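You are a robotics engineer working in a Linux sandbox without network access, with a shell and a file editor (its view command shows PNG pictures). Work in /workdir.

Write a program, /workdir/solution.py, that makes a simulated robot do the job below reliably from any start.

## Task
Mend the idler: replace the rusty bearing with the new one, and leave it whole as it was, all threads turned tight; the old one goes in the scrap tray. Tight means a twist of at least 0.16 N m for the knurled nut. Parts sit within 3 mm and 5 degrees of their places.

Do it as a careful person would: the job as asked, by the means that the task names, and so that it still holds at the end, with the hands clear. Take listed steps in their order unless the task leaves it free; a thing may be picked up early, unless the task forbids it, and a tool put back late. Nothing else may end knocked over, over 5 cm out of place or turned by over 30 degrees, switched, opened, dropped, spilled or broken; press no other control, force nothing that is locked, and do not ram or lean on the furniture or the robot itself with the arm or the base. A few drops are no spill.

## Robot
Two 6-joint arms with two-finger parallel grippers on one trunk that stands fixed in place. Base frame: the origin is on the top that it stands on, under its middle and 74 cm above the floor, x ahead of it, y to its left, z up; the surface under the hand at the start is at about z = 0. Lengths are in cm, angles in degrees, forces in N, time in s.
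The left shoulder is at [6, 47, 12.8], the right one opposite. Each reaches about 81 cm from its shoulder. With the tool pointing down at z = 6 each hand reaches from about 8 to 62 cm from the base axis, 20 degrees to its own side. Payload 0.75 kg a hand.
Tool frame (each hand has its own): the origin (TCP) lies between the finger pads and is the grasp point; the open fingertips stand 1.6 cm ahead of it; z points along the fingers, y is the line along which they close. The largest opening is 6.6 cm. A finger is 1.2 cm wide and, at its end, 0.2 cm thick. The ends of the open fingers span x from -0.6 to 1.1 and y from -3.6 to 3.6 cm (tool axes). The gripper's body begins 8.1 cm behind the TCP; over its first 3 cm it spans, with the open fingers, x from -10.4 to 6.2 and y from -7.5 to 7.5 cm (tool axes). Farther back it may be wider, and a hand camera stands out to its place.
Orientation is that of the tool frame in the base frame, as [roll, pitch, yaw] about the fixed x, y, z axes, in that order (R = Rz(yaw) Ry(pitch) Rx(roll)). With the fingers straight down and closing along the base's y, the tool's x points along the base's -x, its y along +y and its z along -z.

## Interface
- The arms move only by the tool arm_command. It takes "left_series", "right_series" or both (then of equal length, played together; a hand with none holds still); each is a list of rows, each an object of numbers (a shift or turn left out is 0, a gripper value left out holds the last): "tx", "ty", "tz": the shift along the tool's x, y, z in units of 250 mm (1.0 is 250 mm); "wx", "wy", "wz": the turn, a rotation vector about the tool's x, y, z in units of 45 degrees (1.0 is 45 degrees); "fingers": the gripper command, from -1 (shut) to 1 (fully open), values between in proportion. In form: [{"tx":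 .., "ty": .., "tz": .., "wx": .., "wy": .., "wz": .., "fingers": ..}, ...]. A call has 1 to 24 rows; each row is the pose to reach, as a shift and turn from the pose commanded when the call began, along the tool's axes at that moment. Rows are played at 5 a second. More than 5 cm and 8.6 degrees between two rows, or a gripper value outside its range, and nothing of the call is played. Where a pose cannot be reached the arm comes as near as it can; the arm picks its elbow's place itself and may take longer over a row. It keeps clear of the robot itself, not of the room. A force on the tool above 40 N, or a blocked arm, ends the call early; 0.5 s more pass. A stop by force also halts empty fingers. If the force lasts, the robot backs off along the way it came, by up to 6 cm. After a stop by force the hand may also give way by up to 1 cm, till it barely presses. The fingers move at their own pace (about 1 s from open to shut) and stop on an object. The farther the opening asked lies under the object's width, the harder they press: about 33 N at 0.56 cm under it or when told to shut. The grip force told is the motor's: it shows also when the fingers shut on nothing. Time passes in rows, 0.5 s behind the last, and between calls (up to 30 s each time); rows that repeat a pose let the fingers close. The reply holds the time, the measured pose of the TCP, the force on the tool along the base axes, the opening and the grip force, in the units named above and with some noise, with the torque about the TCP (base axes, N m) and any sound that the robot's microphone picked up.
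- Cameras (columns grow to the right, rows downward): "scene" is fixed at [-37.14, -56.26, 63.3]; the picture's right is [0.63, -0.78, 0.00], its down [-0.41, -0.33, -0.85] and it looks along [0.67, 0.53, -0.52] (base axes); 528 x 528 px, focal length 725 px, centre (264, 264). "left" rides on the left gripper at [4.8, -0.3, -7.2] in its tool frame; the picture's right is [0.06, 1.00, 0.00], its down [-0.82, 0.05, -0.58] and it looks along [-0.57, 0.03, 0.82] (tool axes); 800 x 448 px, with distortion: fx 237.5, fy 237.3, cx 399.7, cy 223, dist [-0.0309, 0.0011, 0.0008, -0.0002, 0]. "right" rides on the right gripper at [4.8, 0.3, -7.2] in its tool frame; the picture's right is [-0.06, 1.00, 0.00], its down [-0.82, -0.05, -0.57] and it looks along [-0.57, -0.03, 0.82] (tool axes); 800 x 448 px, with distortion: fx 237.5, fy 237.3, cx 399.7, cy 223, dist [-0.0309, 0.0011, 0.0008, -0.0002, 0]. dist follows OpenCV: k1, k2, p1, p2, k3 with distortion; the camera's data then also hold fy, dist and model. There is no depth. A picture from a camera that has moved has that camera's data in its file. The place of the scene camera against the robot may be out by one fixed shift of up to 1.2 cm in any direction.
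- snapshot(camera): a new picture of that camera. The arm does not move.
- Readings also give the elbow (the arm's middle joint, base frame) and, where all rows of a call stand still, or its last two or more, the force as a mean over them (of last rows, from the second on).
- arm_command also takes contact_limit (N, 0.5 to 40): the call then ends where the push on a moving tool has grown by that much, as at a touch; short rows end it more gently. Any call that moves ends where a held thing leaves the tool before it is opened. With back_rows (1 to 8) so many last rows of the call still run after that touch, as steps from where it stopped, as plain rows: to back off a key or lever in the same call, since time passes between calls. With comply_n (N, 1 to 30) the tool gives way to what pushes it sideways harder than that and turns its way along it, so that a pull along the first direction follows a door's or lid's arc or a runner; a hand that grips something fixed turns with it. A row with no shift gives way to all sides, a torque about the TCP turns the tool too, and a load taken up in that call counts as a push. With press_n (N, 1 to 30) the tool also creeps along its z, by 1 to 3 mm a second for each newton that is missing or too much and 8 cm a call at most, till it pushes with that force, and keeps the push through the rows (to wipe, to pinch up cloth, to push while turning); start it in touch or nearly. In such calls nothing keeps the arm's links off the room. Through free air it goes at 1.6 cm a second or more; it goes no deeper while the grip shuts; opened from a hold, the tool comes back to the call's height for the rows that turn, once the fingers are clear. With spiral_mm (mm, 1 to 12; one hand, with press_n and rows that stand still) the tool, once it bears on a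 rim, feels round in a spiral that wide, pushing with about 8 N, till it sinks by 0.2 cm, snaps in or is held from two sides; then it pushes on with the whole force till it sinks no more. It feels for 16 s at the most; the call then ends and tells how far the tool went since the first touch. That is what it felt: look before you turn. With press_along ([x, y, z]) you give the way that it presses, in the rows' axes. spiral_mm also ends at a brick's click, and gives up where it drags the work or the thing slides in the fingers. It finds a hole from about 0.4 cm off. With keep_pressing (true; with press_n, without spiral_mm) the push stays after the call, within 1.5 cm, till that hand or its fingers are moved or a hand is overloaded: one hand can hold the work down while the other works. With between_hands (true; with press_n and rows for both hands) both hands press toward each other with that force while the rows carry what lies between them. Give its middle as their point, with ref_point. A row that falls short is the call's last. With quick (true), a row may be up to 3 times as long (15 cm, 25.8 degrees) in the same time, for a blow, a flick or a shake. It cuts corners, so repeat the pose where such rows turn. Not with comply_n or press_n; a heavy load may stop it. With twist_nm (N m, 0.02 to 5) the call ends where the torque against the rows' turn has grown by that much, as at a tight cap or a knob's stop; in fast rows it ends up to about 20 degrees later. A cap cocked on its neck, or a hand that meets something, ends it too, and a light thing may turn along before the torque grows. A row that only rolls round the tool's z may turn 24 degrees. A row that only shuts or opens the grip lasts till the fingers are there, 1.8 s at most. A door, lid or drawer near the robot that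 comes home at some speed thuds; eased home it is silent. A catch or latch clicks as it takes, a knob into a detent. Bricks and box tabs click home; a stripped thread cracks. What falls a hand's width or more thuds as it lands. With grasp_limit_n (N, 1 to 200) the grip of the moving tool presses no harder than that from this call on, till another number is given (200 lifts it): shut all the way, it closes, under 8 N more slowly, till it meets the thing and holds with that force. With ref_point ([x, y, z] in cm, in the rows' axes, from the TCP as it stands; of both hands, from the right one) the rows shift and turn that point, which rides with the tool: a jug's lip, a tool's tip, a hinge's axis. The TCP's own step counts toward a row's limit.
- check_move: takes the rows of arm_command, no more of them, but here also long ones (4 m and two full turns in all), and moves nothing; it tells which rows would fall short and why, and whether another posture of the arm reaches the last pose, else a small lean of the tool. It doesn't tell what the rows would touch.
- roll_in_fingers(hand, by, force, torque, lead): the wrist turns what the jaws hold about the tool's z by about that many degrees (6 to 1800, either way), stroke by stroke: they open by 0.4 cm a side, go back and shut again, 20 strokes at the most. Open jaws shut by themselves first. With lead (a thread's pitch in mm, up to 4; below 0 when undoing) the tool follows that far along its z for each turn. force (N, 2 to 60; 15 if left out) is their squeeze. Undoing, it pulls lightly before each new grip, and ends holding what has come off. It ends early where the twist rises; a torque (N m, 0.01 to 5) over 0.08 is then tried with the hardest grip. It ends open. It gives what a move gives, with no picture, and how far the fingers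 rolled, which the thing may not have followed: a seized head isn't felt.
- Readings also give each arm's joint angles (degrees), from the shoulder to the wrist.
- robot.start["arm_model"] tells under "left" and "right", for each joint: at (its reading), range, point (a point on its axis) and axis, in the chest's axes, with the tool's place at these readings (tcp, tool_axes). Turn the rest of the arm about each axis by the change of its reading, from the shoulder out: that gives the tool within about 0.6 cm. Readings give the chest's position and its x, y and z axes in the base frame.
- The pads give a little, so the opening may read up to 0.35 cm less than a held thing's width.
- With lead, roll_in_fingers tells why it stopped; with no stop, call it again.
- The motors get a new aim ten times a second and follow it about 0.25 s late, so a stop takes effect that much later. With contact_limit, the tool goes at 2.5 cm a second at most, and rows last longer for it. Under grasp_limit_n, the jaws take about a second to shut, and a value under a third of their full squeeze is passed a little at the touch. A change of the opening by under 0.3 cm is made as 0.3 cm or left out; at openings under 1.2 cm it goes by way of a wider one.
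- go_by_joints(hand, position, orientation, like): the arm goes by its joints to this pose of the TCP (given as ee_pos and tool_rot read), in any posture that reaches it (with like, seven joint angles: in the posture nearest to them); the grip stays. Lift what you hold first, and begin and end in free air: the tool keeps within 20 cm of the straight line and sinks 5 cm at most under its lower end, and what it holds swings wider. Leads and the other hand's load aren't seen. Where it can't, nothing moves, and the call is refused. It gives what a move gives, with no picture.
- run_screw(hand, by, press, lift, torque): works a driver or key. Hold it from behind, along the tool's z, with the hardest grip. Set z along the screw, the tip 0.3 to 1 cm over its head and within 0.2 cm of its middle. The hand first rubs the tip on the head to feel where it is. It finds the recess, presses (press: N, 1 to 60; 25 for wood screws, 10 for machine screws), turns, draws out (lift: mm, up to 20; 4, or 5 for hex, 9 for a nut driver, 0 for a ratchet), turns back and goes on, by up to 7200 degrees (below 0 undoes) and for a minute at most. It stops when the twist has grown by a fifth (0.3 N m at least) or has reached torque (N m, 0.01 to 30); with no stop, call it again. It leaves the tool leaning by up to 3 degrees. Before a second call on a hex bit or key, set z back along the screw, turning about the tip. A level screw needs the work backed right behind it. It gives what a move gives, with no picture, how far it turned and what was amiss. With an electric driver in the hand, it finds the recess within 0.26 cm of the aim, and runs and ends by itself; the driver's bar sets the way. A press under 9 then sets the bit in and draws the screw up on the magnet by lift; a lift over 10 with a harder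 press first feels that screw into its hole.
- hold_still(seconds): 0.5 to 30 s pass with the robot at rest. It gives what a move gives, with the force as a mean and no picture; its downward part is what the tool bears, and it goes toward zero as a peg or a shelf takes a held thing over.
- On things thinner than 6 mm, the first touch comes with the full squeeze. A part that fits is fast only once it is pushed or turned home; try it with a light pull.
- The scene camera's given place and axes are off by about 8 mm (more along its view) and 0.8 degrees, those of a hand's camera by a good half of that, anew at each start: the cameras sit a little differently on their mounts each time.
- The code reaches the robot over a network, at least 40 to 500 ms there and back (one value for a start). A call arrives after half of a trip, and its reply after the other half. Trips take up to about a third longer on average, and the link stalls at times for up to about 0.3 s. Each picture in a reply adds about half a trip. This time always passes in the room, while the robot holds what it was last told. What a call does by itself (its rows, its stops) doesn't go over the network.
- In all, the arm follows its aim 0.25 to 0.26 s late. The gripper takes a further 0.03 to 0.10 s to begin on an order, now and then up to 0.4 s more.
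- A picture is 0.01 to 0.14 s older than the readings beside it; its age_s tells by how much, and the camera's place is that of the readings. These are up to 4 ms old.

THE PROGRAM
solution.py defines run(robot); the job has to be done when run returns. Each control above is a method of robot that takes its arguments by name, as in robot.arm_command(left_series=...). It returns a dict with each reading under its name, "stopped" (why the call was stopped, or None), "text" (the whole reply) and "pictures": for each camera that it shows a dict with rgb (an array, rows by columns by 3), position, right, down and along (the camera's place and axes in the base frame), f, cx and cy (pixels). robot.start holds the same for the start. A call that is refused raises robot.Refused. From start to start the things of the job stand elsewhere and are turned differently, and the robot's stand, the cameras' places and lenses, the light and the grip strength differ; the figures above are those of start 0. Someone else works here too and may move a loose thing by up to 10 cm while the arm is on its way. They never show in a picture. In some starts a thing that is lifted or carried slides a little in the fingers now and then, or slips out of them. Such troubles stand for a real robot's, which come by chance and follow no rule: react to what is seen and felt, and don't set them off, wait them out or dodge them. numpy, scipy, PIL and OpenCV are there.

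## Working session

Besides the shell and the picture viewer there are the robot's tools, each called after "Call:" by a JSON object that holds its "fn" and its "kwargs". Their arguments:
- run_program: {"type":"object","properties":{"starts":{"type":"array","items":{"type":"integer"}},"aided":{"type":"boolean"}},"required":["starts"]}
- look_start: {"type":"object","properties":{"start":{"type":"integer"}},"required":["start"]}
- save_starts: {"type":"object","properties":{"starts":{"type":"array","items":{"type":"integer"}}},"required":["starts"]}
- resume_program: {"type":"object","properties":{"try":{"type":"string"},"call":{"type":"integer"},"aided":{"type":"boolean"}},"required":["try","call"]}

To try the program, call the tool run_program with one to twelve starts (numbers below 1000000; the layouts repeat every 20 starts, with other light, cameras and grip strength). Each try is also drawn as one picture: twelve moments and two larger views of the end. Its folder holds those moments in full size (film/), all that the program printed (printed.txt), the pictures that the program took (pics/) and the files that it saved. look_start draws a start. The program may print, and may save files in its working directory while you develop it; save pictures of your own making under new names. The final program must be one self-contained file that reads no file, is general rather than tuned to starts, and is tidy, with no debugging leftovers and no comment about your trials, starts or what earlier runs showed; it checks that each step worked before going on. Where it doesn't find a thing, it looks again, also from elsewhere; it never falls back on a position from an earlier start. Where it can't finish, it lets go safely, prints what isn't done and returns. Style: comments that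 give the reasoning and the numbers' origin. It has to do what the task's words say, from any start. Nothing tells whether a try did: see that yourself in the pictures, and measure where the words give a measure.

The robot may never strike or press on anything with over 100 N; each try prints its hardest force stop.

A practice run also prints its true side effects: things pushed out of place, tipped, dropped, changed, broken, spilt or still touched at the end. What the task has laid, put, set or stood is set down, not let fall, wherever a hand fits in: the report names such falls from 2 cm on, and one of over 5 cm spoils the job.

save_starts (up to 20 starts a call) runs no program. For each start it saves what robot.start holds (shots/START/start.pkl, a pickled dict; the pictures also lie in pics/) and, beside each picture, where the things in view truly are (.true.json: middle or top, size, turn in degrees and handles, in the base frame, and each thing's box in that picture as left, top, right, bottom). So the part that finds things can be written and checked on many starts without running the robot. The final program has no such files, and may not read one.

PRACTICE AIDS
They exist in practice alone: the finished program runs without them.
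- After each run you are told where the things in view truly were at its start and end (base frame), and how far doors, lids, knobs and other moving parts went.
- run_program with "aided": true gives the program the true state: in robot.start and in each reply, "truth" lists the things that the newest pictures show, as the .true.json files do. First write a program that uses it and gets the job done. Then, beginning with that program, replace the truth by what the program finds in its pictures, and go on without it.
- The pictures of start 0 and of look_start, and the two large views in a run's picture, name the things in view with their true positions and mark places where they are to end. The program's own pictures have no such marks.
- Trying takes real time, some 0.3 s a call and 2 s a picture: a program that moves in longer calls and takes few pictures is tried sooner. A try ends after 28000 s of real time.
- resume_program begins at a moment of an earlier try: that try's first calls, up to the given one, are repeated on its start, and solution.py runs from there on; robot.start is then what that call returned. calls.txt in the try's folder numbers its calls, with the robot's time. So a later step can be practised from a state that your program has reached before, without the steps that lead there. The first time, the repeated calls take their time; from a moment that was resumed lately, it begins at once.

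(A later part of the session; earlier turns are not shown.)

```bash
cd /workdir && sed -n 420,720p src/d_job.py
```

```text
                M = arm.leaned_in(tool_at(yaw, tilt), 2)
                P, (bend, roll) = carry(M, hand), np.abs(arm.joints_for(M)[4:])
                room = self.clearance(P, boxes)
                worth = np.minimum(room, 2.5).mean() * 8 + min(room.min(), 1.5) + min(self.from_post(P).min(), 6) / 2
                worth -= roll / 150 + 9 * (roll > 150 or bend < 15) + abs(tilt) / 50
                worth -= norm(gap(M, tool_at(yaw, tilt))[3:]) / 5 + 20 * abs(M[2, 1])
                if room.min() > -1.5:  # what the map may be out by
                    options.append((worth, yaw, tilt))
        if not options:
            raise Trouble(f'the {arm.side} hand has no room at the {part.name}')
        return max(options)[1:]

    def close_in(self, arm, part, M, yaws, tilts=(0,), aside=0.):
        """Brings the open jaws round a loose part at the best of these yaws and tilts. It may get moved,
        so it is looked at again at each stage of the way down. Gives its pose, or None if it has gone."""
        def tool_at(yaw, tilt):
            return self.grip_pose(part, M, yaw, tilt, aside)

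        opening = part.width + 1.6
        goal = arm.leaned_in(tool_at(*self.roomiest(arm, part, yaws, tilts, tool_at, opening)), 2)
        offset = goal[:3, 3] - M[:3, 3]
        arm.release(opening)
        self.go(arm, raised(goal, 5))
        for height in (5, 2.4, 0, 0):
            if height < 5:
                stage = raised(goal, height)
                arm.move(stage, .6)
                arm.settle(stage, *((.15, .3) if height else (.07, .12)))
            M, share = self.refit(arm.snap(), arm.camera(), part, M, .8 if height else .3)
            goal = pose(goal[:3, :3], M[:3, 3] + offset)
            if share < .35:
                return None
            if height == 0 and norm(gap(arm.tool(), goal)[:3]) < .17:
                break
        return M

    def grasp(self, arm, part, yaws, tilts=(0,), aside=0.):
        """Grips a loose part, lifts it, and tells whether that worked."""
        M = self.close_in(arm, part, self.lying[part], yaws, tilts, aside)
        if M is not None and arm.grip(part, M, self.FULL_GRIP):
            arm.load = self.STACK_WEIGHT * (part is STACK)
            del self.lying[part]
            arm.rise(2, .5)
            self.measure_held(arm)
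            return True
        arm.release(part.width + 1.6)
        arm.rise(4)
        return False

    def pick(self, arm, part, aside=0., tilt=0.):
        """One attempt to pick up a loose part, or to put right what a fall has done to it."""
        arm.release(5)
        M = self.search(arm, part, self.lying[part][:3, 3])
        if not self.in_reach(arm, M):
            return
        cramped = self.clearance(raised(M, 12)[None, :3, 3], []) < 8  # by the post, a wall or the leaflet
        tilts = (0, -12, -25) if cramped else (tilt,)
        yaws = arm.heading(M[:3, 3]) + (np.zeros(1) if tilts[0] else self.ANY_YAW)
        if part is STACK and lean(M) > 4:
            return self.level_pulley(arm, M)
        if part is STACK:
            M = self.lying[part] = pose(None, M[:3, 3])
            for _ in range(3):
                offset = self.washer_offset(self.view(arm, M[:3, 3], 4, 20), arm.camera(), M)
                if offset is None:
                    return self.restack(arm, M)
                if norm(offset[:2]) < .15:  # from about 0.25 on it would hang on the stud's tip
                    break
                self.centre_washer(arm, M, offset)
        elif lean(M) > 60:
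            in_the_open = self.clearance(at_height(M, 0)[None, :3, 3], self.obstacles(part)) > 7
            return self.turn_upright(arm, part) if in_the_open else self.carry_clear(arm, part, tilts)
        else:
            M = self.examine(arm, part, M)
            if M is None:
                return
            self.lying[part] = M
            if M[2, 2] < 0:
                return self.turn_upright(arm, part)
            if lean(M) > 8:  # it leans on something: close along the line it rocks on
                yaws = azimuth(M[:2, 2]) + np.array([0, 180])
        self.grasp(arm, part, yaws, tilts, aside)

    def level_pulley(self, arm, pulley):
        """Stands a pulley that leans on something on the bare table."""
        if self.grasp(arm, STACK, azimuth(pulley[:2, 2]) + np.array([0, 180])):
            self.lay(arm, self.parking_place(STACK, arm))

    def centre_washer(self, arm, pulley, offset):
        """Shuts the jaws on a washer that has slid aside, with the hand on the pulley's axis."""
        top = STACK._replace(grip=WASHER.seat - STACK.seat - .2, width=WASHER.width + 2 * norm(offset[:2]))
        if self.close_in(arm, top, pulley, azimuth(offset) + np.array([-90, 90])) is not None:
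            arm.jaws(WASHER.width - .2)
        arm.release(5)
        arm.rise(3)

    def restack(self, arm, pulley):
        """Lays a washer that has jumped off back on the pulley."""
        self.lying.setdefault(WASHER, pulley)
        self.take(arm, WASHER)
        self.lay(arm, raised(pulley, WASHER.seat - STACK.seat))
        del self.lying[WASHER]

    def carry_clear(self, arm, part, tilts):
        """Takes a part that has rolled up to something by its faces, and stands it in the open."""
        M, edgewise = self.lying[part], rims_of(part)._replace(width=part.solid[0][2] - .17)
        M = self.close_in(arm, edgewise, M, azimuth(M[:2, 2]) + np.array([-90, 90]), tilts)
        if M is None or not arm.grip(edgewise, M, self.FULL_GRIP):
            arm.release(3)
            return arm.rise(4)
        arm.hold(part, inv(arm.tool()) @ M)
        del self.lying[part]
        arm.rise(2, .5)
        self.lay(arm, self.free_place(12, [arm]))

    def turn_upright(self, arm, part):
        """Rights a part that stands on its edge. A nut on its head is first carried into the open
        and stood on its edge. To turn a part it is gripped with the hand leaning one way and set
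        down with it leaning the other, as far as the table lets it."""
        stages = [(0, 0), (-35, 47), (35, -35)] if lean(self.lying[part]) < 60 else [(20, -35)]
        for taking, leaving in stages:
            M = self.lying[part]
            yaws = [azimuth(M[:2, 2])] if lean(M) > 60 else arm.heading(M[:3, 3]) + self.ANY_YAW
            if not self.grasp(arm, part, yaws, [taking]):
                return
            self.lay(arm, self.free_place(12, [arm]), leaving)

    def take(self, arm, part, aside=0., tilt=0.):
        """Gets a loose part into this hand, by way of the other if it lies out of reach."""
        other = self.other(arm)
        for _ in range(8):
            if arm.part is part:
                return
            if arm.part or other.part:
                self.lay(arm if arm.part else other, self.free_place(5, self.arms))
            elif self.in_reach(arm, self.lying[part]):
                self.rest(other)
                self.pick(arm, part, aside, tilt)
            else:
                self.rest(arm)
                self.pick(other, part)
        raise Trouble(f'the {part.name} could not be picked up')

    def take_upright(self, part, aside, tilt=0.):
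        """A part that sits askew in the jaws is laid flat and taken again."""
        for _ in range(4):
            self.take(self.main, part, aside, tilt)
            if self.measure_held(self.main) and abs(lean(self.main.held) - tilt) < 4:
                return
            self.set_aside(part)
        raise Trouble(f'the {part.name} does not sit straight in the jaws')

    def lay(self, arm, M, tilt=0.):
        """Sets the held part down at M, lowering it until something bears it, and sees that it stays.
        One that is askew in the jaws is left to tip, from a hand that leans by `tilt`."""
        part, place = arm.part, M[:3, 3]
        rims = np.vstack([circle(radius, z, 12)[0] for radius, *ends in part.solid for z in ends])

        def attitude(yaw, tilt):
            if arm.held[2, 2] > -.99 and part is not STACK:
                return pose(pointing_down(yaw, tilt), place)
            return self.holding_at(arm, place, yaw)

        def touching():
            goal = arm.leaned_in(attitude(yaw, tilt), 2)
            return raised(goal, place[2] - min(goal[2, 3], carry(goal @ arm.held, rims)[:, 2].min()))

        yaws = arm.heading(place) + (self.SIDEWAYS if tilt else self.ANY_YAW)
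        yaw, _ = self.roomiest(arm, part, yaws, [tilt], attitude, part.width + 1)
        self.go(arm, raised(touching(), 2.5))
        self.measure_held(arm)
        arm.move(raised(touching(), .8), .5)
        if not arm.lower(raised(touching(), -1.5)):
            raise Trouble(f'nothing bears the {part.name}')
        M = arm.tool() @ arm.held
        self.lying[part] = pose(rz(azimuth(M[:2, 2])) @ ry(90 - 90 * round(M[2, 2])), M[:3, 3])  # on a face or its edge
        arm.let_go(part.width + 1)
        arm.rise(3.5, .7)
        M, share = self.refit(arm.snap(), arm.camera(), part, self.lying[part], .8)
        self.lying[part] = M if share > .35 else self.search(arm, part, place)

    def set_aside(self, part):
        self.take(self.main, part)
        self.lay(self.main, self.parking_place(part, self.main))

    # Work at the shaft

    def stack_tilt(self):
        """How far the hand has to lean to lift the pulley clear of a stud that is far away."""
        arm = self.main
        place = arm.on_shaft(STUD_TOP + STACK.grip + 1.5)[:3, 3]
        tilt = lean(arm.leaned_in(pose(pointing_down(arm.heading(place)), place), 1.2))
        return round(tilt / np.cos(np.radians(self.LEANING_YAW)))

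    def shaft_yaw(self, part):
        """The pulley hides most of the plate. With it the hand turns until the camera
        is within 25 degrees of a long side's middle, from where two corners show."""
        bracket = self.main.bracket()
        heading = self.main.heading(bracket[:3, 3])
        side = wrap(2 * (azimuth(bracket[:2, 1]) - heading)) / 2
        limit = 0 if part is not STACK else self.LEANING_YAW if self.stack_tilt() else 90
        return heading + np.sign(side) * np.clip(abs(side) - 25, 0, limit)

    def round_shaft(self, z, aside, yaw=None, tilt=0.):
        """The tool's pose with the fingertips at height z round the shaft."""
        yaw = azimuth(self.main.tool()[:2, 0]) if yaw is None else yaw
        return pose(pointing_down(yaw, tilt), self.main.on_shaft(z)[:3, 3] + rz(yaw) @ [aside, 0, 0])

    def held_at(self, z, yaw):
        """The tool's pose with the held part on the shaft's axis, its underside at height z."""
        return self.holding_at(self.main, self.main.on_shaft(z)[:3, 3], yaw)

    def approach(self, goal):
        """Goes to goal(), a pose over the shaft, and makes sure that the bracket is still under it."""
        arm = self.main
        for _ in range(4):
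            self.go(arm, goal())
            picture = arm.snap()
            if self.sight(arm, .1, picture):
                if norm(gap(arm.tool(), goal())[:3]) < 1:
                    return picture
            elif arm.part is STACK:  # it would hide the bracket from a search
                self.set_aside(STACK)
                self.sight_widely(arm, self.find_bracket(arm))
                break
            else:
                self.sight_widely(arm, self.find_bracket(arm))
        raise Trouble('the bracket is not seen from over the shaft')

    def grip_on_shaft(self, part, aside):
        """Brings the open jaws down the shaft to a part and shuts them on it."""
        arm, z, tilt = self.main, self.mounted[part] + part.grip, self.stack_tilt() * (part is STACK)
        over = max(self.OVER_NUT, self.mounted[part] + part.solid[-1][2] + 1.4)
        if arm.part:
            self.set_aside(arm.part)
        arm.release(part.width + 1.4)
        self.approach(lambda: self.round_shaft(over, aside, self.shaft_yaw(part), tilt))
        yaw = azimuth(arm.tool()[:2, 0])
        arm.settle(self.round_shaft(over, aside, yaw, tilt), .15, .4)
        if z < over - 4:
            arm.move(self.round_shaft(z + 2.5, aside, yaw, tilt))
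            self.sight(arm)
        arm.move(self.round_shaft(z, aside, yaw, tilt), .4)
        self.sight(arm)
        arm.settle(self.round_shaft(z, aside, yaw, tilt), .08, .1)
        self.shut_on(part, self.FULL_GRIP)

    def shut_on(self, part, newtons):
        if not self.main.grip(part, self.main.on_shaft(self.mounted[part]), newtons):
            self.main.lost = part
            raise Trouble(f'the jaws missed the {part.name}')

    def slide(self, part, z, slack=.45):
        """Moves the held part along the shaft until it is at height z, halts within `slack` of that, or sticks.

        The bearings drag with up to 25 N, more than the loose bracket weighs (18 N).
        Twisting them to and fro turns most of that drag sideways, and the pull is kept
        to 8 N so that the table still holds the bracket against the twist."""
        arm = self.main
        yaw, now = azimuth(arm.tool()[:2, 0]), arm.held_height()
        sense, weight = np.sign(z - now), self.STACK_WEIGHT * (part is STACK)
        angles = np.zeros(6) if part is STACK else np.r_[np.tile([1, 3, 1, -1, -3, -1], 3), 0, 0] * 11.5
        shares = np.minimum(np.arange(1, len(angles) + 1) / (len(angles) - 1), 1)
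        force, limit, pace, stalls = 3 * (part is not STACK), 20 if sense < 0 and part is NEW else 8, .6, 0
        self.mounted[part] = now
        while sense * (z - now) > .12 and stalls < 3:
            path = [arm.joints_for(self.held_at(h, yaw)) for h in now + sense * min(pace, abs(z - now)) * shares]
            change = path[-1] - path[0]
            arm.way = np.clip(3 * change / np.abs(change).max(), -1, 1)  # a joint that hardly turns is led by less
            arm.load = weight + sense * force
            arm.send([q + arm.lag(q, arm.way) + [0, 0, 0, 0, 0, a] for q, a in zip(path, angles)], quick=True)
            picture = arm.snap()
            if not self.sight(arm, .05, picture) and part is not STACK:
                self.sight_widely(arm, picture, .5)
            before, now = now, arm.held_height()
            progress, self.mounted[part] = sense * (now - before), now
            if progress < .12 and abs(z - now) < slack and force > 2:
                break
            stalls += progress < .12 and force == limit
            force = min(force + 2 * (progress < .4), limit)
            pace = np.clip(progress + (.7 if part is STACK else .2), .5, 1.6)
        arm.load = weight
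        return now

    def draw_off(self, part):
        """Draws the uppermost part off the shaft, unless it is off already."""
        if part in self.mounted:
            self.grip_on_shaft(part, .12)
            if self.slide(part, STUD_TOP + (1.2 if part is STACK else .7)) < STUD_TOP + .2:
                raise Trouble(f'the {part.name} sticks on the shaft')
            del self.mounted[part]

    def hover(self, z, yaw, within):
        """Holds the part at height z on the shaft's axis, as the camera sees the two."""
        arm = self.main
        arm.move(self.held_at(z, yaw), .3, free=False)
        for _ in range(4):
            picture = arm.snap()
            self.sight(arm, .03, picture)
            self.measure_held(arm, picture)
            if norm(gap(arm.tool(), self.held_at(z, yaw))[:2]) < 1.2 * within:
```

```bash
cd /workdir && sed -n 720,990p src/d_job.py
```

```text
            if norm(gap(arm.tool(), self.held_at(z, yaw))[:2]) < 1.2 * within:
                return
            arm.settle(self.held_at(z, yaw), within, .15)

    def bring_over(self, part, aside, roll=0):
        """Fetches a part and holds it above the stud. Gives the hand's yaw."""
        tilt = self.stack_tilt() * (part is STACK)
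        self.take_upright(part, aside, tilt)
        picture = self.approach(lambda: self.held_at(STUD_TOP + 1.2, self.shaft_yaw(part) - roll))
        if not self.measure_held(self.main, picture) or abs(lean(self.main.held) - tilt) > 5:
            raise Trouble(f'the {part.name} has shifted in the jaws')
        return azimuth(self.main.tool()[:2, 0])

    def thread_on(self, part):
        """Threads a part over the stud and onto the shaft below that."""
        yaw = self.bring_over(part, .28)
        for _ in range(4):
            self.hover(STUD_TOP + .35, yaw, .08)  # the bore clears the stud by 0.2
            self.hover(SHAFT_STEP + .35, yaw, .05)
            self.main.lower(self.held_at(SHAFT_STEP - .6, yaw))
            if self.slide(part, SHAFT_STEP - 1.5) < SHAFT_STEP - .8:
                return
            self.slide(part, STUD_TOP + .3)
            del self.mounted[part]
        self.set_aside(part)
        raise Trouble(f'the {part.name} does not go onto the shaft')

    def push_home(self, part):
        self.mounted[part] = max(self.slide(part, part.seat - .8, 1.), part.seat)
        self.main.let_go(part.width + 1.2)

    def seat(self, part):
        """Puts a part on the shaft, and checks by feel and by sight that it is down."""
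        arm = self.main
        if part in self.mounted:
            self.grip_on_shaft(part, .28)
        else:
            self.thread_on(part)
        self.push_home(part)
        if part is NEW:  # it creeps up in the jaws, so the fingertips may have met the bracket first
            arm.settle(self.round_shaft(self.mounted[NEW] + .6, .28), .08, .1)
            self.shut_on(NEW, self.FULL_GRIP)
            self.push_home(NEW)
        arm.rise(max(3, self.OVER_NUT - arm.tool()[2, 3]))
        seen = self.height_on_shaft(part, .1)
        self.mounted[part] = max(self.mounted[part], seen or 0)
        if seen is None or self.mounted[part] > part.seat + .45:  # the camera errs by up to 0.3
            raise Trouble(f'the {part.name} is not down on its seat')
        self.mounted[part] = part.seat

    # The nut

    def regrip_nut(self, roll, aside, newtons):
        """Winds the open jaws back to `roll`, reads the nut's height and takes it anew."""
        arm, z = self.main, self.mounted[NUT]
        arm.release(4.5)
        arm.settle(self.round_shaft(z + NUT.grip, TIP[0]), .15, .25)
        # The bracket may have slid along the only edge in view; a look from the side shows that.
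        for angle, moved in (roll, .05), (roll - 90 * np.sign(roll), .4), (roll, .1):
            arm.roll(angle - arm.q[5])
            seen = self.height_on_shaft(NUT, moved)
            if seen is not None and angle == roll:
                z = self.mounted[NUT] = seen
                break
        arm.settle(self.round_shaft(z + NUT.grip, aside), .1, .15)
        self.shut_on(NUT, newtons)

    def spin_nut(self, by, **options):
        """One stroke, with the nut on the wrist's axis and under a light grip. Tells if it ran freely."""
        arm, sense = self.main, np.sign(by)
        self.regrip_nut(-sense * ROLL_LIMIT, TIP[0] - .05, 18)
        arm.press(3 * sense)  # so the hand follows the thread in spite of the joints' friction
        near_seat = sense > 0 and self.mounted[NUT] < NUT.seat + .2
        turned = arm.roll(by, 14 if near_seat else 20, **options)
        self.mounted[NUT] -= self.PITCH * turned / 360
        return abs(by - turned) < 30 and abs(arm.twist) < .16

    def nut_is_free(self, turn=0):
        """Pulls with 7 N until the hand stops rising: a nut that holds gives by 0.2 at most.
        The thread's very end catches again at the least jolt, which a `turn` under the pull undoes."""
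        arm = self.main
        arm.jaws(0, grasp_limit_n=self.FULL_GRIP)
        heights = [min(arm.held_height(), STUD_TOP)]
        while len(heights) < 7 or heights[-1] > heights[-3] + .08:
            arm.press(-2, -.2)  # the elbow's spring adds 25 N per cm
            if turn and len(heights) < 4:
                arm.roll(turn / 3, 4)
            heights.append(arm.held_height())
            if heights[-1] > heights[0] + .5:
                return True
        arm.press(.5)
        return False

    def unscrew(self):
        """Breaks the nut loose under the full grip, then spins it till it lifts off."""
        arm = self.main
        self.grip_on_shaft(NUT, 0)
        arm.roll(-50, 3)
        if abs(arm.twist) > .2:
            raise Trouble('the nut does not break loose')
        for _ in range(14):
            self.spin_nut(30 - self.STROKE)
            if self.mounted[NUT] > STUD_TOP - .2 and self.nut_is_free(-30):
                del self.mounted[NUT]
                return arm.move(self.held_at(STUD_TOP + 1.4, azimuth(arm.tool()[:2, 0])), .4)
        raise Trouble('the nut does not come off')

    def start_nut(self):
        """Sets the nut on the stud and gives it one stroke. It is not let go until a pull shows that it holds."""
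        arm = self.main
        yaw = self.bring_over(NUT, TIP[0] - .05, 6 - ROLL_LIMIT)
        for _ in range(5):
            self.hover(STUD_TOP + .4, yaw, .06)
            arm.press(4, arm.held_height() - STUD_TOP + .1)
            if arm.roll(self.STROKE, 15, twist_nm=.12) < self.STROKE - 40:  # cocked on the thread
                arm.roll(-self.STROKE, 15)
            if not self.nut_is_free():
                self.mounted[NUT] = STUD_TOP - .15
                return
            arm.rise(.3)
            arm.roll(-self.STROKE)
        raise Trouble('the thread does not take')

    def tighten(self):
        """Turns under the full grip, in steps, and tells whether the twist got high enough.
        It is measured twice, by the motor and by the wrist's wind-up, and the lower value
        counts. At about 0.3 N m the pads slide on the knurl, which spares the thread."""
        arm, wind_up, highest = self.main, 0., 0.
        self.regrip_nut(-20, 0, self.FULL_GRIP)
        for _ in range(12):
            wind_up += 3 - arm.roll(3, 2)
            highest = max(highest, min(arm.twist - self.WRIST_FRICTION, wind_up * arm.SPRING[5]))
            if highest > self.TIGHT + .09:  # two standard deviations of either measure
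                break
        return highest > self.TIGHT + .03

    # The steps

    def take_nut_off(self):
        if NUT in self.mounted:
            self.unscrew()
        self.set_aside(NUT)

    def take_pulley_off(self):
        self.draw_off(STACK)
        self.set_aside(STACK)

    def scrap_old_bearing(self):
        self.draw_off(OLD)
        arm = self.main if self.in_reach(self.main, self.tray) else self.helper

        def margins():
            return TRAY[:2] - np.abs((inv(self.tray) @ self.lying[OLD])[:2, 3])

        # One that has slipped into a corner of the tray leaves no room for the fingers, and stays.
        if OLD not in self.lying or not all(1 < margin < 3 for margin in margins()):
            self.take(arm, OLD)
            self.lay(arm, raised(self.tray, TRAY_FLOOR))
        _, self.tray = self.seek_slab(arm, self.tray, TRAY, 'red', 'scrap tray')
        if min(margins()) < 1:
            raise Trouble('the rusty bearing is not in the tray')
        self.rest(self.helper)

    def put_pulley_back(self):
        arm = self.main
        self.seat(STACK)
        offset = self.washer_offset(arm.snap(), arm.camera(), arm.on_shaft(STACK.seat))
        if offset is None or norm(offset[:2]) > .3 or offset[2] > .45:
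            self.take_pulley_off()
            raise Trouble('the washer is not in its place')

    def screw_nut_on(self):
        arm = self.main
        if NUT in self.mounted:
            self.grip_on_shaft(NUT, 0)
        else:
            self.start_nut()
        for _ in range(14):
            if not self.spin_nut(self.STROKE, twist_nm=.1) and self.mounted[NUT] < NUT.seat + .15 and self.tighten():
                break
        else:
            raise Trouble('the nut does not come tight')
        arm.let_go(4.5)
        arm.rise(2.5)
        z = self.height_on_shaft(NUT, .1)
        if z is None or abs(z - NUT.seat) > .2:
            raise Trouble('the nut does not bear on the washer')

    def withdraw(self):
        for arm in self.arms:
            self.rest(arm)

    def steps(self):
        return [('look round', self.survey),
                ('take the nut off', self.take_nut_off),
                ('take the pulley off', self.take_pulley_off),
                ('scrap the rusty bearing', self.scrap_old_bearing),
                ('fit the new bearing', lambda: self.seat(NEW)),
                ('put the pulley back', self.put_pulley_back),
                ('screw the nut tight', self.screw_nut_on),
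                ('withdraw the hands', self.withdraw)]

    # Mishaps

    def back_off(self, arm):
        """Takes a hand up into free air, without any part that is still on the shaft."""
        arm.resync()
        here = arm.tool()[:3, 3]
        if arm.part is None or arm.part in self.mounted:
            arm.lost = arm.lost or arm.part
            arm.let_go(4.7)
        if arm.lost:
            self.lying.setdefault(arm.lost, pose(None, here * [1, 1, 0]))
        if here[2] < 22:
            at_shaft = norm((here - self.main.bracket()[:3, 3])[:2]) < 3
            arm.rise(max(3, at_shaft * (self.OVER_NUT - here[2])))

    def recover(self):
        """Frees the hands and finds out where a part has got to: on the shaft, or else on the table."""
        for arm in self.arms:
            self.back_off(arm)
            part, z = arm.lost, None
            if part and arm is self.main:
                picture = self.view(arm, arm.bracket()[:3, 3], 6, 23)
                if not self.sight(arm, .2, picture):
                    self.sight_widely(arm, picture, 1.)
                z = self.height_on_shaft(part, .2)
            if z is not None:
                self.mounted[part] = z
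                del self.lying[part]
            elif part:
                self.mounted.pop(part, None)
                self.search(arm, part, self.lying[part][:3, 3])
            arm.lost = None

    def persist(self, step):
        """Runs a step, and after a mishap again, five times in all."""
        for tries_left in range(4, -1, -1):
            try:
                if tries_left < 4:
                    self.recover()
                return step()
            except Trouble:
                if not tries_left:
                    raise

    def give_up(self, arm):
        """Sets down whatever the hand holds and takes it away."""
        for _ in range(3):
            with suppress(Trouble):
                self.back_off(arm)
                if arm.part:
                    self.lay(arm, self.parking_place(arm.part, arm))
                return self.rest(arm)
        print(f'The {arm.side} hand is not clear.')


def run(robot):
    job = Job(robot)
    steps = job.steps()
    for k, (_, step) in enumerate(steps):
        try:
            job.persist(step)
        except Trouble as trouble:
            print(f'Stopped because {trouble}. Not done: {", ".join(name for name, _ in steps[k:])}.')
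            for arm in job.arms:
                job.give_up(arm)
            return
    print('The idler has its new bearing, the nut is tight and the rusty bearing is in the scrap tray.')
```

```bash
cd /workdir && cat src/c_arm.py
```

```text
# ------------------------------------------------------------------- one arm

class Arm:
    """One arm, steered by where its fingertips truly are.

    A Kalman filter on sightings of the bracket estimates `errors`: 0-5 the joints'
    zero offsets, 6-8 the camera's turn on its mount, 9 the hand's length, 10-15 the
    shift and turn that remain in the present posture, 16-18 the bracket's shift and
    yaw. The joints trail their commands by gravity and friction; `lag` leads them
    by as much, so it has to know the `way` that each joint last turned.
    """
    POSTURE = np.array([.1, .1, .1, .15, .15, .15])
    SPRING = np.radians([43, 265, 227, 10, 37, 10])  # N m for a degree between command and reading
    REACH = 59.7  # shoulder to wrist; nearer to 60.6, where the elbow is straight, fine moves go astray

    def __init__(self, robot, side):
        self.robot, self.side = robot, side
        self.home = pose(pointing_down(180), [35, .8 * SHOULDER[side][1], 28])  # over everything, out of the other's way
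        self.part = self.held = None  # what the jaws hold, and its pose in the hand
        self.first_opening = self.first_held = None  # as they were when the jaws shut
        self.lost = None  # a part that has slipped out and is yet to be traced
        self.anchor = self.sighted_at = None
        self.load = 0.
        self.lean_back = 17  # keeps the elbow over the arm's foot; a wall may stand right behind that
        self.way = np.array([0, 1, 1, 0, 0, 0.])
        self.take(robot.start)
        self.resync()
        self.mount = inv(read_pose(robot.start, side)) @ Picture(robot.start['pictures'][side]).told
        self.errors = np.zeros(19)
        self.errors[9] = .15
        self.doubt = np.diag(np.r_[1, .5, .5, 2.2, 2.2, 2.2, .35, .35, .1, .15, self.POSTURE, 0, 0, 0] ** 2)

    # Where things are

    def tool(self, errors=None):
        e = self.errors if errors is None else errors
        M = forward(self.side, self.q + e[:6]) @ pose(None, TIP + [0, 0, e[9]])
        return pose(twist(e[10:16])[:3, :3] @ M[:3, :3], M[:3, 3] + e[10:13])

    def lens(self, errors=None):
        e = self.errors if errors is None else errors
        return twist(np.r_[0, 0, 0, e[6:9]]) @ pose(None, -TIP) @ self.mount

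    def camera(self, errors=None):
        return self.tool(errors) @ self.lens(errors)

    def held_height(self):
        return (self.tool() @ self.held)[2, 3]

    def bracket(self, errors=None):
        e = self.errors if errors is None else errors
        return self.anchor @ pose(rz(e[18]), [e[16], e[17], 0])

    def expect_bracket(self, M):
        """Starts afresh from a rough pose of the bracket."""
        self.anchor = M
        self.errors[16:] = self.doubt[16:] = self.doubt[:, 16:] = 0
        self.doubt[16:, 16:] = np.diag([2., 2, 6]) ** 2

    def on_shaft(self, z):
        return pose(None, self.bracket()[:3, 3] + [0, 0, z])

    def joints_for(self, M):
        e = self.errors
        M = pose(twist(e[10:16])[:3, :3].T @ M[:3, :3], M[:3, 3] - e[10:13])
        return backward(self.side, M @ pose(None, -TIP - [0, 0, e[9]])) - e[:6]

    def heading(self, place):
        """The yaw at which the wrist is in the middle of its roll."""
        return azimuth(SHOULDER[self.side][:2] - place[:2])

    def distance(self, place):
        return norm(SHOULDER[self.side][:2] - place[..., :2], axis=-1)

    def behind_post(self, place):
        """The post stands 47 cm from the shoulder: an arm stretched that far has to stay ahead of it."""
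        return (self.distance(place) > 36) & (place[..., 0] < 6)

    def reaches(self, M, spare=0.):
        _, shoulder, elbow = self.joints_for(M)[:3]
        stretch = (UPPER_ARM + FOREARM) * np.cos(np.radians(elbow - KINK) / 2)
        return shoulder > -self.lean_back and elbow > KINK and stretch < self.REACH - spare

    def leaned_in(self, M, spare=0.):
        """M, turned about the fingertips as far as it takes to reach it."""
        axis = rz(self.heading(M[:3, 3])) @ [0, 1 if self.distance(M[:3, 3]) > 35 else -1, 0]
        for tilt in np.arange(0, 46, .25):
            leaned = pose(twist(np.r_[0, 0, 0, tilt * axis])[:3, :3] @ M[:3, :3], M[:3, 3])
            if self.reaches(leaned, spare):
                return leaned
        raise Trouble(f'the {self.side} arm cannot reach {np.round(M[:3, 3])}')

    # Seeing

    def snap(self):
        picture = Picture(self.robot.snapshot(camera=self.side)['pictures'][self.side])
        picture.blank_fingers(self.mount, self.opening)
        return picture

    def sight(self, picture, cylinders, moved=.03, start=None):
        """Updates `errors` from the bracket's plate, which may have slid by about
        `moved` since it was last seen. Tells whether the plate was found."""
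        if self.sighted_at is not None:
            # What was learnt about one posture fades over some 25 cm of travel.
            keep = np.exp(-.03 - norm(gap(self.sighted_at, self.tool()) * [1, 1, 1, .2, .2, .2]) / 25)
            fade = np.r_[np.ones(10), np.full(6, keep), np.ones(3)]
            self.errors, self.doubt = self.errors * fade, self.doubt * np.outer(fade, fade)
            self.doubt[10:16, 10:16] += np.diag(self.POSTURE ** 2) * (1 - keep ** 2)
        self.sighted_at = self.tool()
        doubt = self.doubt + np.diag(np.r_[np.zeros(16), moved, moved, 8 * moved] ** 2)

        def expected(errors):
            return inv(self.camera(errors)) @ self.bracket(errors)

        guess = expected(self.errors)
        J = np.array([gap(guess, expected(self.errors + e * 1e-3)) / 1e-3 for e in np.eye(19)]).T
        S = J @ doubt @ J.T
        start, spans = (guess, (6, 3, 2)) if start is None else (start, (10, 6, 3, 2))
        M, information, found = fit_plate(picture, start, guess, inv(S), spans, cylinders)
        if found:
            gain = doubt @ J.T @ inv(S)
            for _ in range(3):
                self.errors = self.errors + gain @ gap(expected(self.errors), M)
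            self.doubt = doubt - gain @ (S - inv(inv(S) + information)) @ gain.T
        return found

    # Commands

    def take(self, reply):
        self.q = backward(self.side, read_pose(reply, self.side))
        self.opening, self.stopped = reply[self.side + '_opening'], reply.get('stopped')
        self.twist = reply[self.side + '_wrist_torque'][2]

    def check_grip(self):
        """The jaws close in when a part slips out. After the pulley they may stop on its washer, 0.25 narrower."""
        if self.part and self.opening < self.first_opening - (.15 if self.part is STACK else .5):
            self.lost, self.part, self.load = self.part, None, 0.
            if self.lost is STACK and self.opening > WASHER.width - .3:
                self.hold(WASHER, self.held @ pose(None, [0, 0, WASHER.seat - STACK.seat]))
            raise Trouble(f'the {self.lost.name} slipped out of the {self.side} hand')

    def give(self, q):
        """Degrees by which the joints give way to 1 N pulling the hand down."""
        return np.degrees(jacobian(self.side, q)[2]) / 100 / self.SPRING

    def lag(self, q, way):
        """Command minus reading, measured in slow moves of each joint both ways."""
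        back = np.array([-.16, -1.4 - 1.6 * np.sin(np.radians(q[1] + KINK)), -.85, -.17, -.25, -.22])
        forth = np.array([.16, -.12, .08, .17, .25, .22])
        return (back + forth) / 2 + way * (forth - back) / 2 + self.load * self.give(q)

    def resync(self):
        self.command = self.q + self.lag(self.q, self.way)

    def call(self, rows, **options):
        try:
            self.take(self.robot.arm_command(**{self.side + '_series': rows}, **options))
        except self.robot.Refused as refusal:
            raise Trouble(f'a move was refused ({refusal})') from refusal
        if self.stopped:
            self.way[:3] = 0
            self.resync()
            if 'blocked' in self.stopped and self.q[1] < -9:
                self.lean_back = min(self.lean_back, -self.q[1] - 4)
        self.check_grip()

    def send(self, commands, quick=False):
        """Plays joint commands, with rows put between where a step would be refused."""
        path, last = [], self.command
        for q in commands:
            step = gap(forward(self.side, last), forward(self.side, q))
            count = int(max(norm(step[:3]) / 4.5, norm(step[3:]) / (24 if quick else 8))) + 1
            path += list(np.linspace(last, q, count + 1)[1:])
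            last = q
        for first in range(0, len(path), 24):
            origin = forward(self.side, self.command)
            steps = [gap(origin, forward(self.side, q)) / [25, 25, 25, 45, 45, 45] for q in path[first:first + 24]]
            self.command = path[first:first + 24][-1]
            self.call([dict(zip(('tx', 'ty', 'tz', 'wx', 'wy', 'wz'), step.tolist())) for step in steps], quick=quick)
            if self.stopped:
                return
        if np.abs(self.command - self.q).max() > 8:
            self.resync()

    def play(self, poses, free=True):
        """Takes the fingertips through these poses, leaning the hand where it must. In free
        air, a miss at the end means that the command is not where it was thought to be."""
        commands, last, command, run = [], self.q, self.command, np.zeros(6)
        for M in poses:
            q = self.joints_for(self.leaned_in(M))
            q[5] = np.clip(last[5] + wrap(q[5] - last[5]), -ROLL_LIMIT, ROLL_LIMIT)
            moves = np.abs(q - last) > .02
            way = np.where(moves, np.sign(q - last), self.way)
            run = np.where(way == self.way, run, 0) + np.abs(q - last) * moves
            self.way, last = way, np.where(moves, q, last)
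            command = np.where(moves, q + self.lag(q, way), command)
            command[2] = max(command[2], KINK + 6)
            commands.append(command)
        self.send(commands + [command])
        if free and not self.stopped:
            miss = self.q + self.lag(self.q, self.way) - self.command
            self.command = np.clip(self.command + miss * (run > .3) * np.where(np.abs(miss) > .5, .8, .3),
                                   self.q + self.lag(self.q, -1) - .5, self.q + self.lag(self.q, 1) + .5)

    def line(self, A, B, step):
        """Poses from A to B, easing in and out. The roll goes the way round that
        stays within the wrist's range."""
        rolls = [self.joints_for(M)[5] for M in (A, B)]
        A, B = A @ pose(rz(-rolls[0])), B @ pose(rz(-rolls[1]))
        d = gap(A, B)
        count = int(max(norm(d[:3]) / step, (norm(d[3:]) + abs(rolls[1] - rolls[0])) / 7)) + 1
        shares = np.arange(1, count + 1) / count
        if count > 2:
            shares = np.r_[.4 / count, shares[:-1], 1 - .45 / count, 1 - .15 / count, 1]
        return [A @ twist(d * k) @ pose(rz(rolls[0] + k * (rolls[1] - rolls[0]))) for k in shares]

    def move(self, goal, step=1., free=True):
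        self.play(self.line(self.tool(), goal, step), free)

    def rise(self, dz, step=1.):
        self.move(raised(self.tool(), dz), step)

    def settle(self, goal, level=.05, upright=.12):
        """Nudges the fingertips to within `level` sideways and `upright` in height."""
        goal = self.leaned_in(goal)
        for _ in range(9):
            miss = gap(self.tool(), goal)
            if norm(miss[:2]) < level and abs(miss[2]) < upright and norm(miss[3:5]) < 15 * level:
                return
            self.nudge(goal, upright)

    def nudge(self, goal, upright):
        """Each joint that is stirred adds scatter, more so if it has to turn back,
        so the set of joints with the least expected miss is chosen."""
        weight = np.array([1, 1, .06 / upright, .08, .08, .03])
        J, now = jacobian(self.side, self.q) * weight[:, None], self.tool()
        miss = np.r_[goal[:3, 3] - now[:3, 3], rotvec(goal @ inv(now))] * weight
        options = []
        for choice in range(1, 64):
            used, d = (choice >> np.arange(6) & 1) > 0, np.zeros(6)
            d[used] = np.linalg.solve(J[:, used].T @ J[:, used] + 3e-4 * np.eye(used.sum()), J[:, used].T @ miss)
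            scatter = np.where(np.sign(d) == self.way, 1, 1.5) * [.06, .09, .1, .07, .12, .1] * used
            options.append((norm(J @ d - miss) ** 2 + norm(J * scatter) ** 2, choice, d))
        d = min(options)[2]
        way = np.where(d != 0, np.sign(d), self.way)
        change = .85 * d + .9 * (self.lag(self.q, way) - self.lag(self.q, self.way))
        self.way = way
        # A degree beyond the friction is some 15 N, should the hand be against something.
        least, most = self.q + d + self.lag(self.q, -1) - 1, self.q + d + self.lag(self.q, 1) + 1
        self.send([np.clip(self.command + k * change, least, most) for k in (.7, 1, 1)])

    def lower(self, goal):
        """Goes down to the goal in steps. Tells whether something bore the hand first."""
        z = self.tool()[2, 3]
        while z > goal[2, 3] + .01:
            z = max(z - .15, goal[2, 3])
            self.play([at_height(goal, z)], free=False)
            if self.stopped or self.tool()[2, 3] > z + .22:
                return True
        return False

    def press(self, newtons, drop=0.):
        """Goes down by `drop` and bears on what is there, or below 0 pulls up. The elbow does it, as
        the forearm is about level at the nut. The shoulder is left to its friction, so it can't creep."""
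        q = self.q.copy()
        q[[2, 4]] += np.linalg.pinv(jacobian(self.side, q)[:3, [2, 4]]) @ [0, 0, -drop]
        self.way = np.array([0, 0, np.sign(newtons), 0, -np.sign(drop), 0])
        self.send([q + self.lag(q, self.way) - newtons * self.give(q)] * 2)

    def roll(self, by, step=20., **options):
        """Turns the last joint alone, clockwise from above, and tells how far it went."""
        before = self.q[5]
        by = np.clip(before + by, -ROLL_LIMIT, ROLL_LIMIT) - before
        count = min(int(abs(by) / step) + 1, 23)
        self.command = self.command + [0, 0, 0, 0, 0, by]
        self.way[5] = np.sign(by)
        self.call([dict(wz=float(by * min(k / count, 1) / 45)) for k in range(1, count + 2)], **options)
        return self.q[5] - before

    def jaws(self, width, **options):
        """At full stretch the joints' friction alone can read as 40 N, which halts the jaws."""
        for _ in range(4):
            self.call([dict(fingers=float(np.clip(width / 3.3 - 1, -1, 1)))] * 3, **options)
            if not self.stopped:
                return
        raise Trouble(f'the {self.side} jaws do not move')

    def grip(self, part, M, newtons):
        """Shuts on a part at M, and tells whether the jaws stopped at its width."""
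        self.jaws(0, grasp_limit_n=newtons)
        if abs(self.opening - part.width) > .19:
            return False
        # The jaws centre the part and square it along their y.
        D = inv(self.tool()) @ M
        self.hold(part, pose(np.diag([1., -1, -1]) @ ry(azimuth([-D[2, 2], D[0, 2]])), D[:3, 3] * [1, 0, 1]))
        return True

    def hold(self, part, held):
        self.part, self.held, self.first_held, self.first_opening = part, held, held, self.opening

    def release(self, width):
        self.part = None
        self.jaws(width)
        self.load = 0.

    def let_go(self, width):
        """Takes the push off the hand first, so that it doesn't jump as the jaws open."""
        self.load = 0.
        self.way[1:3] = 0
        self.send([self.q + self.lag(self.q, self.way)] * 2)
        self.release(width)
```

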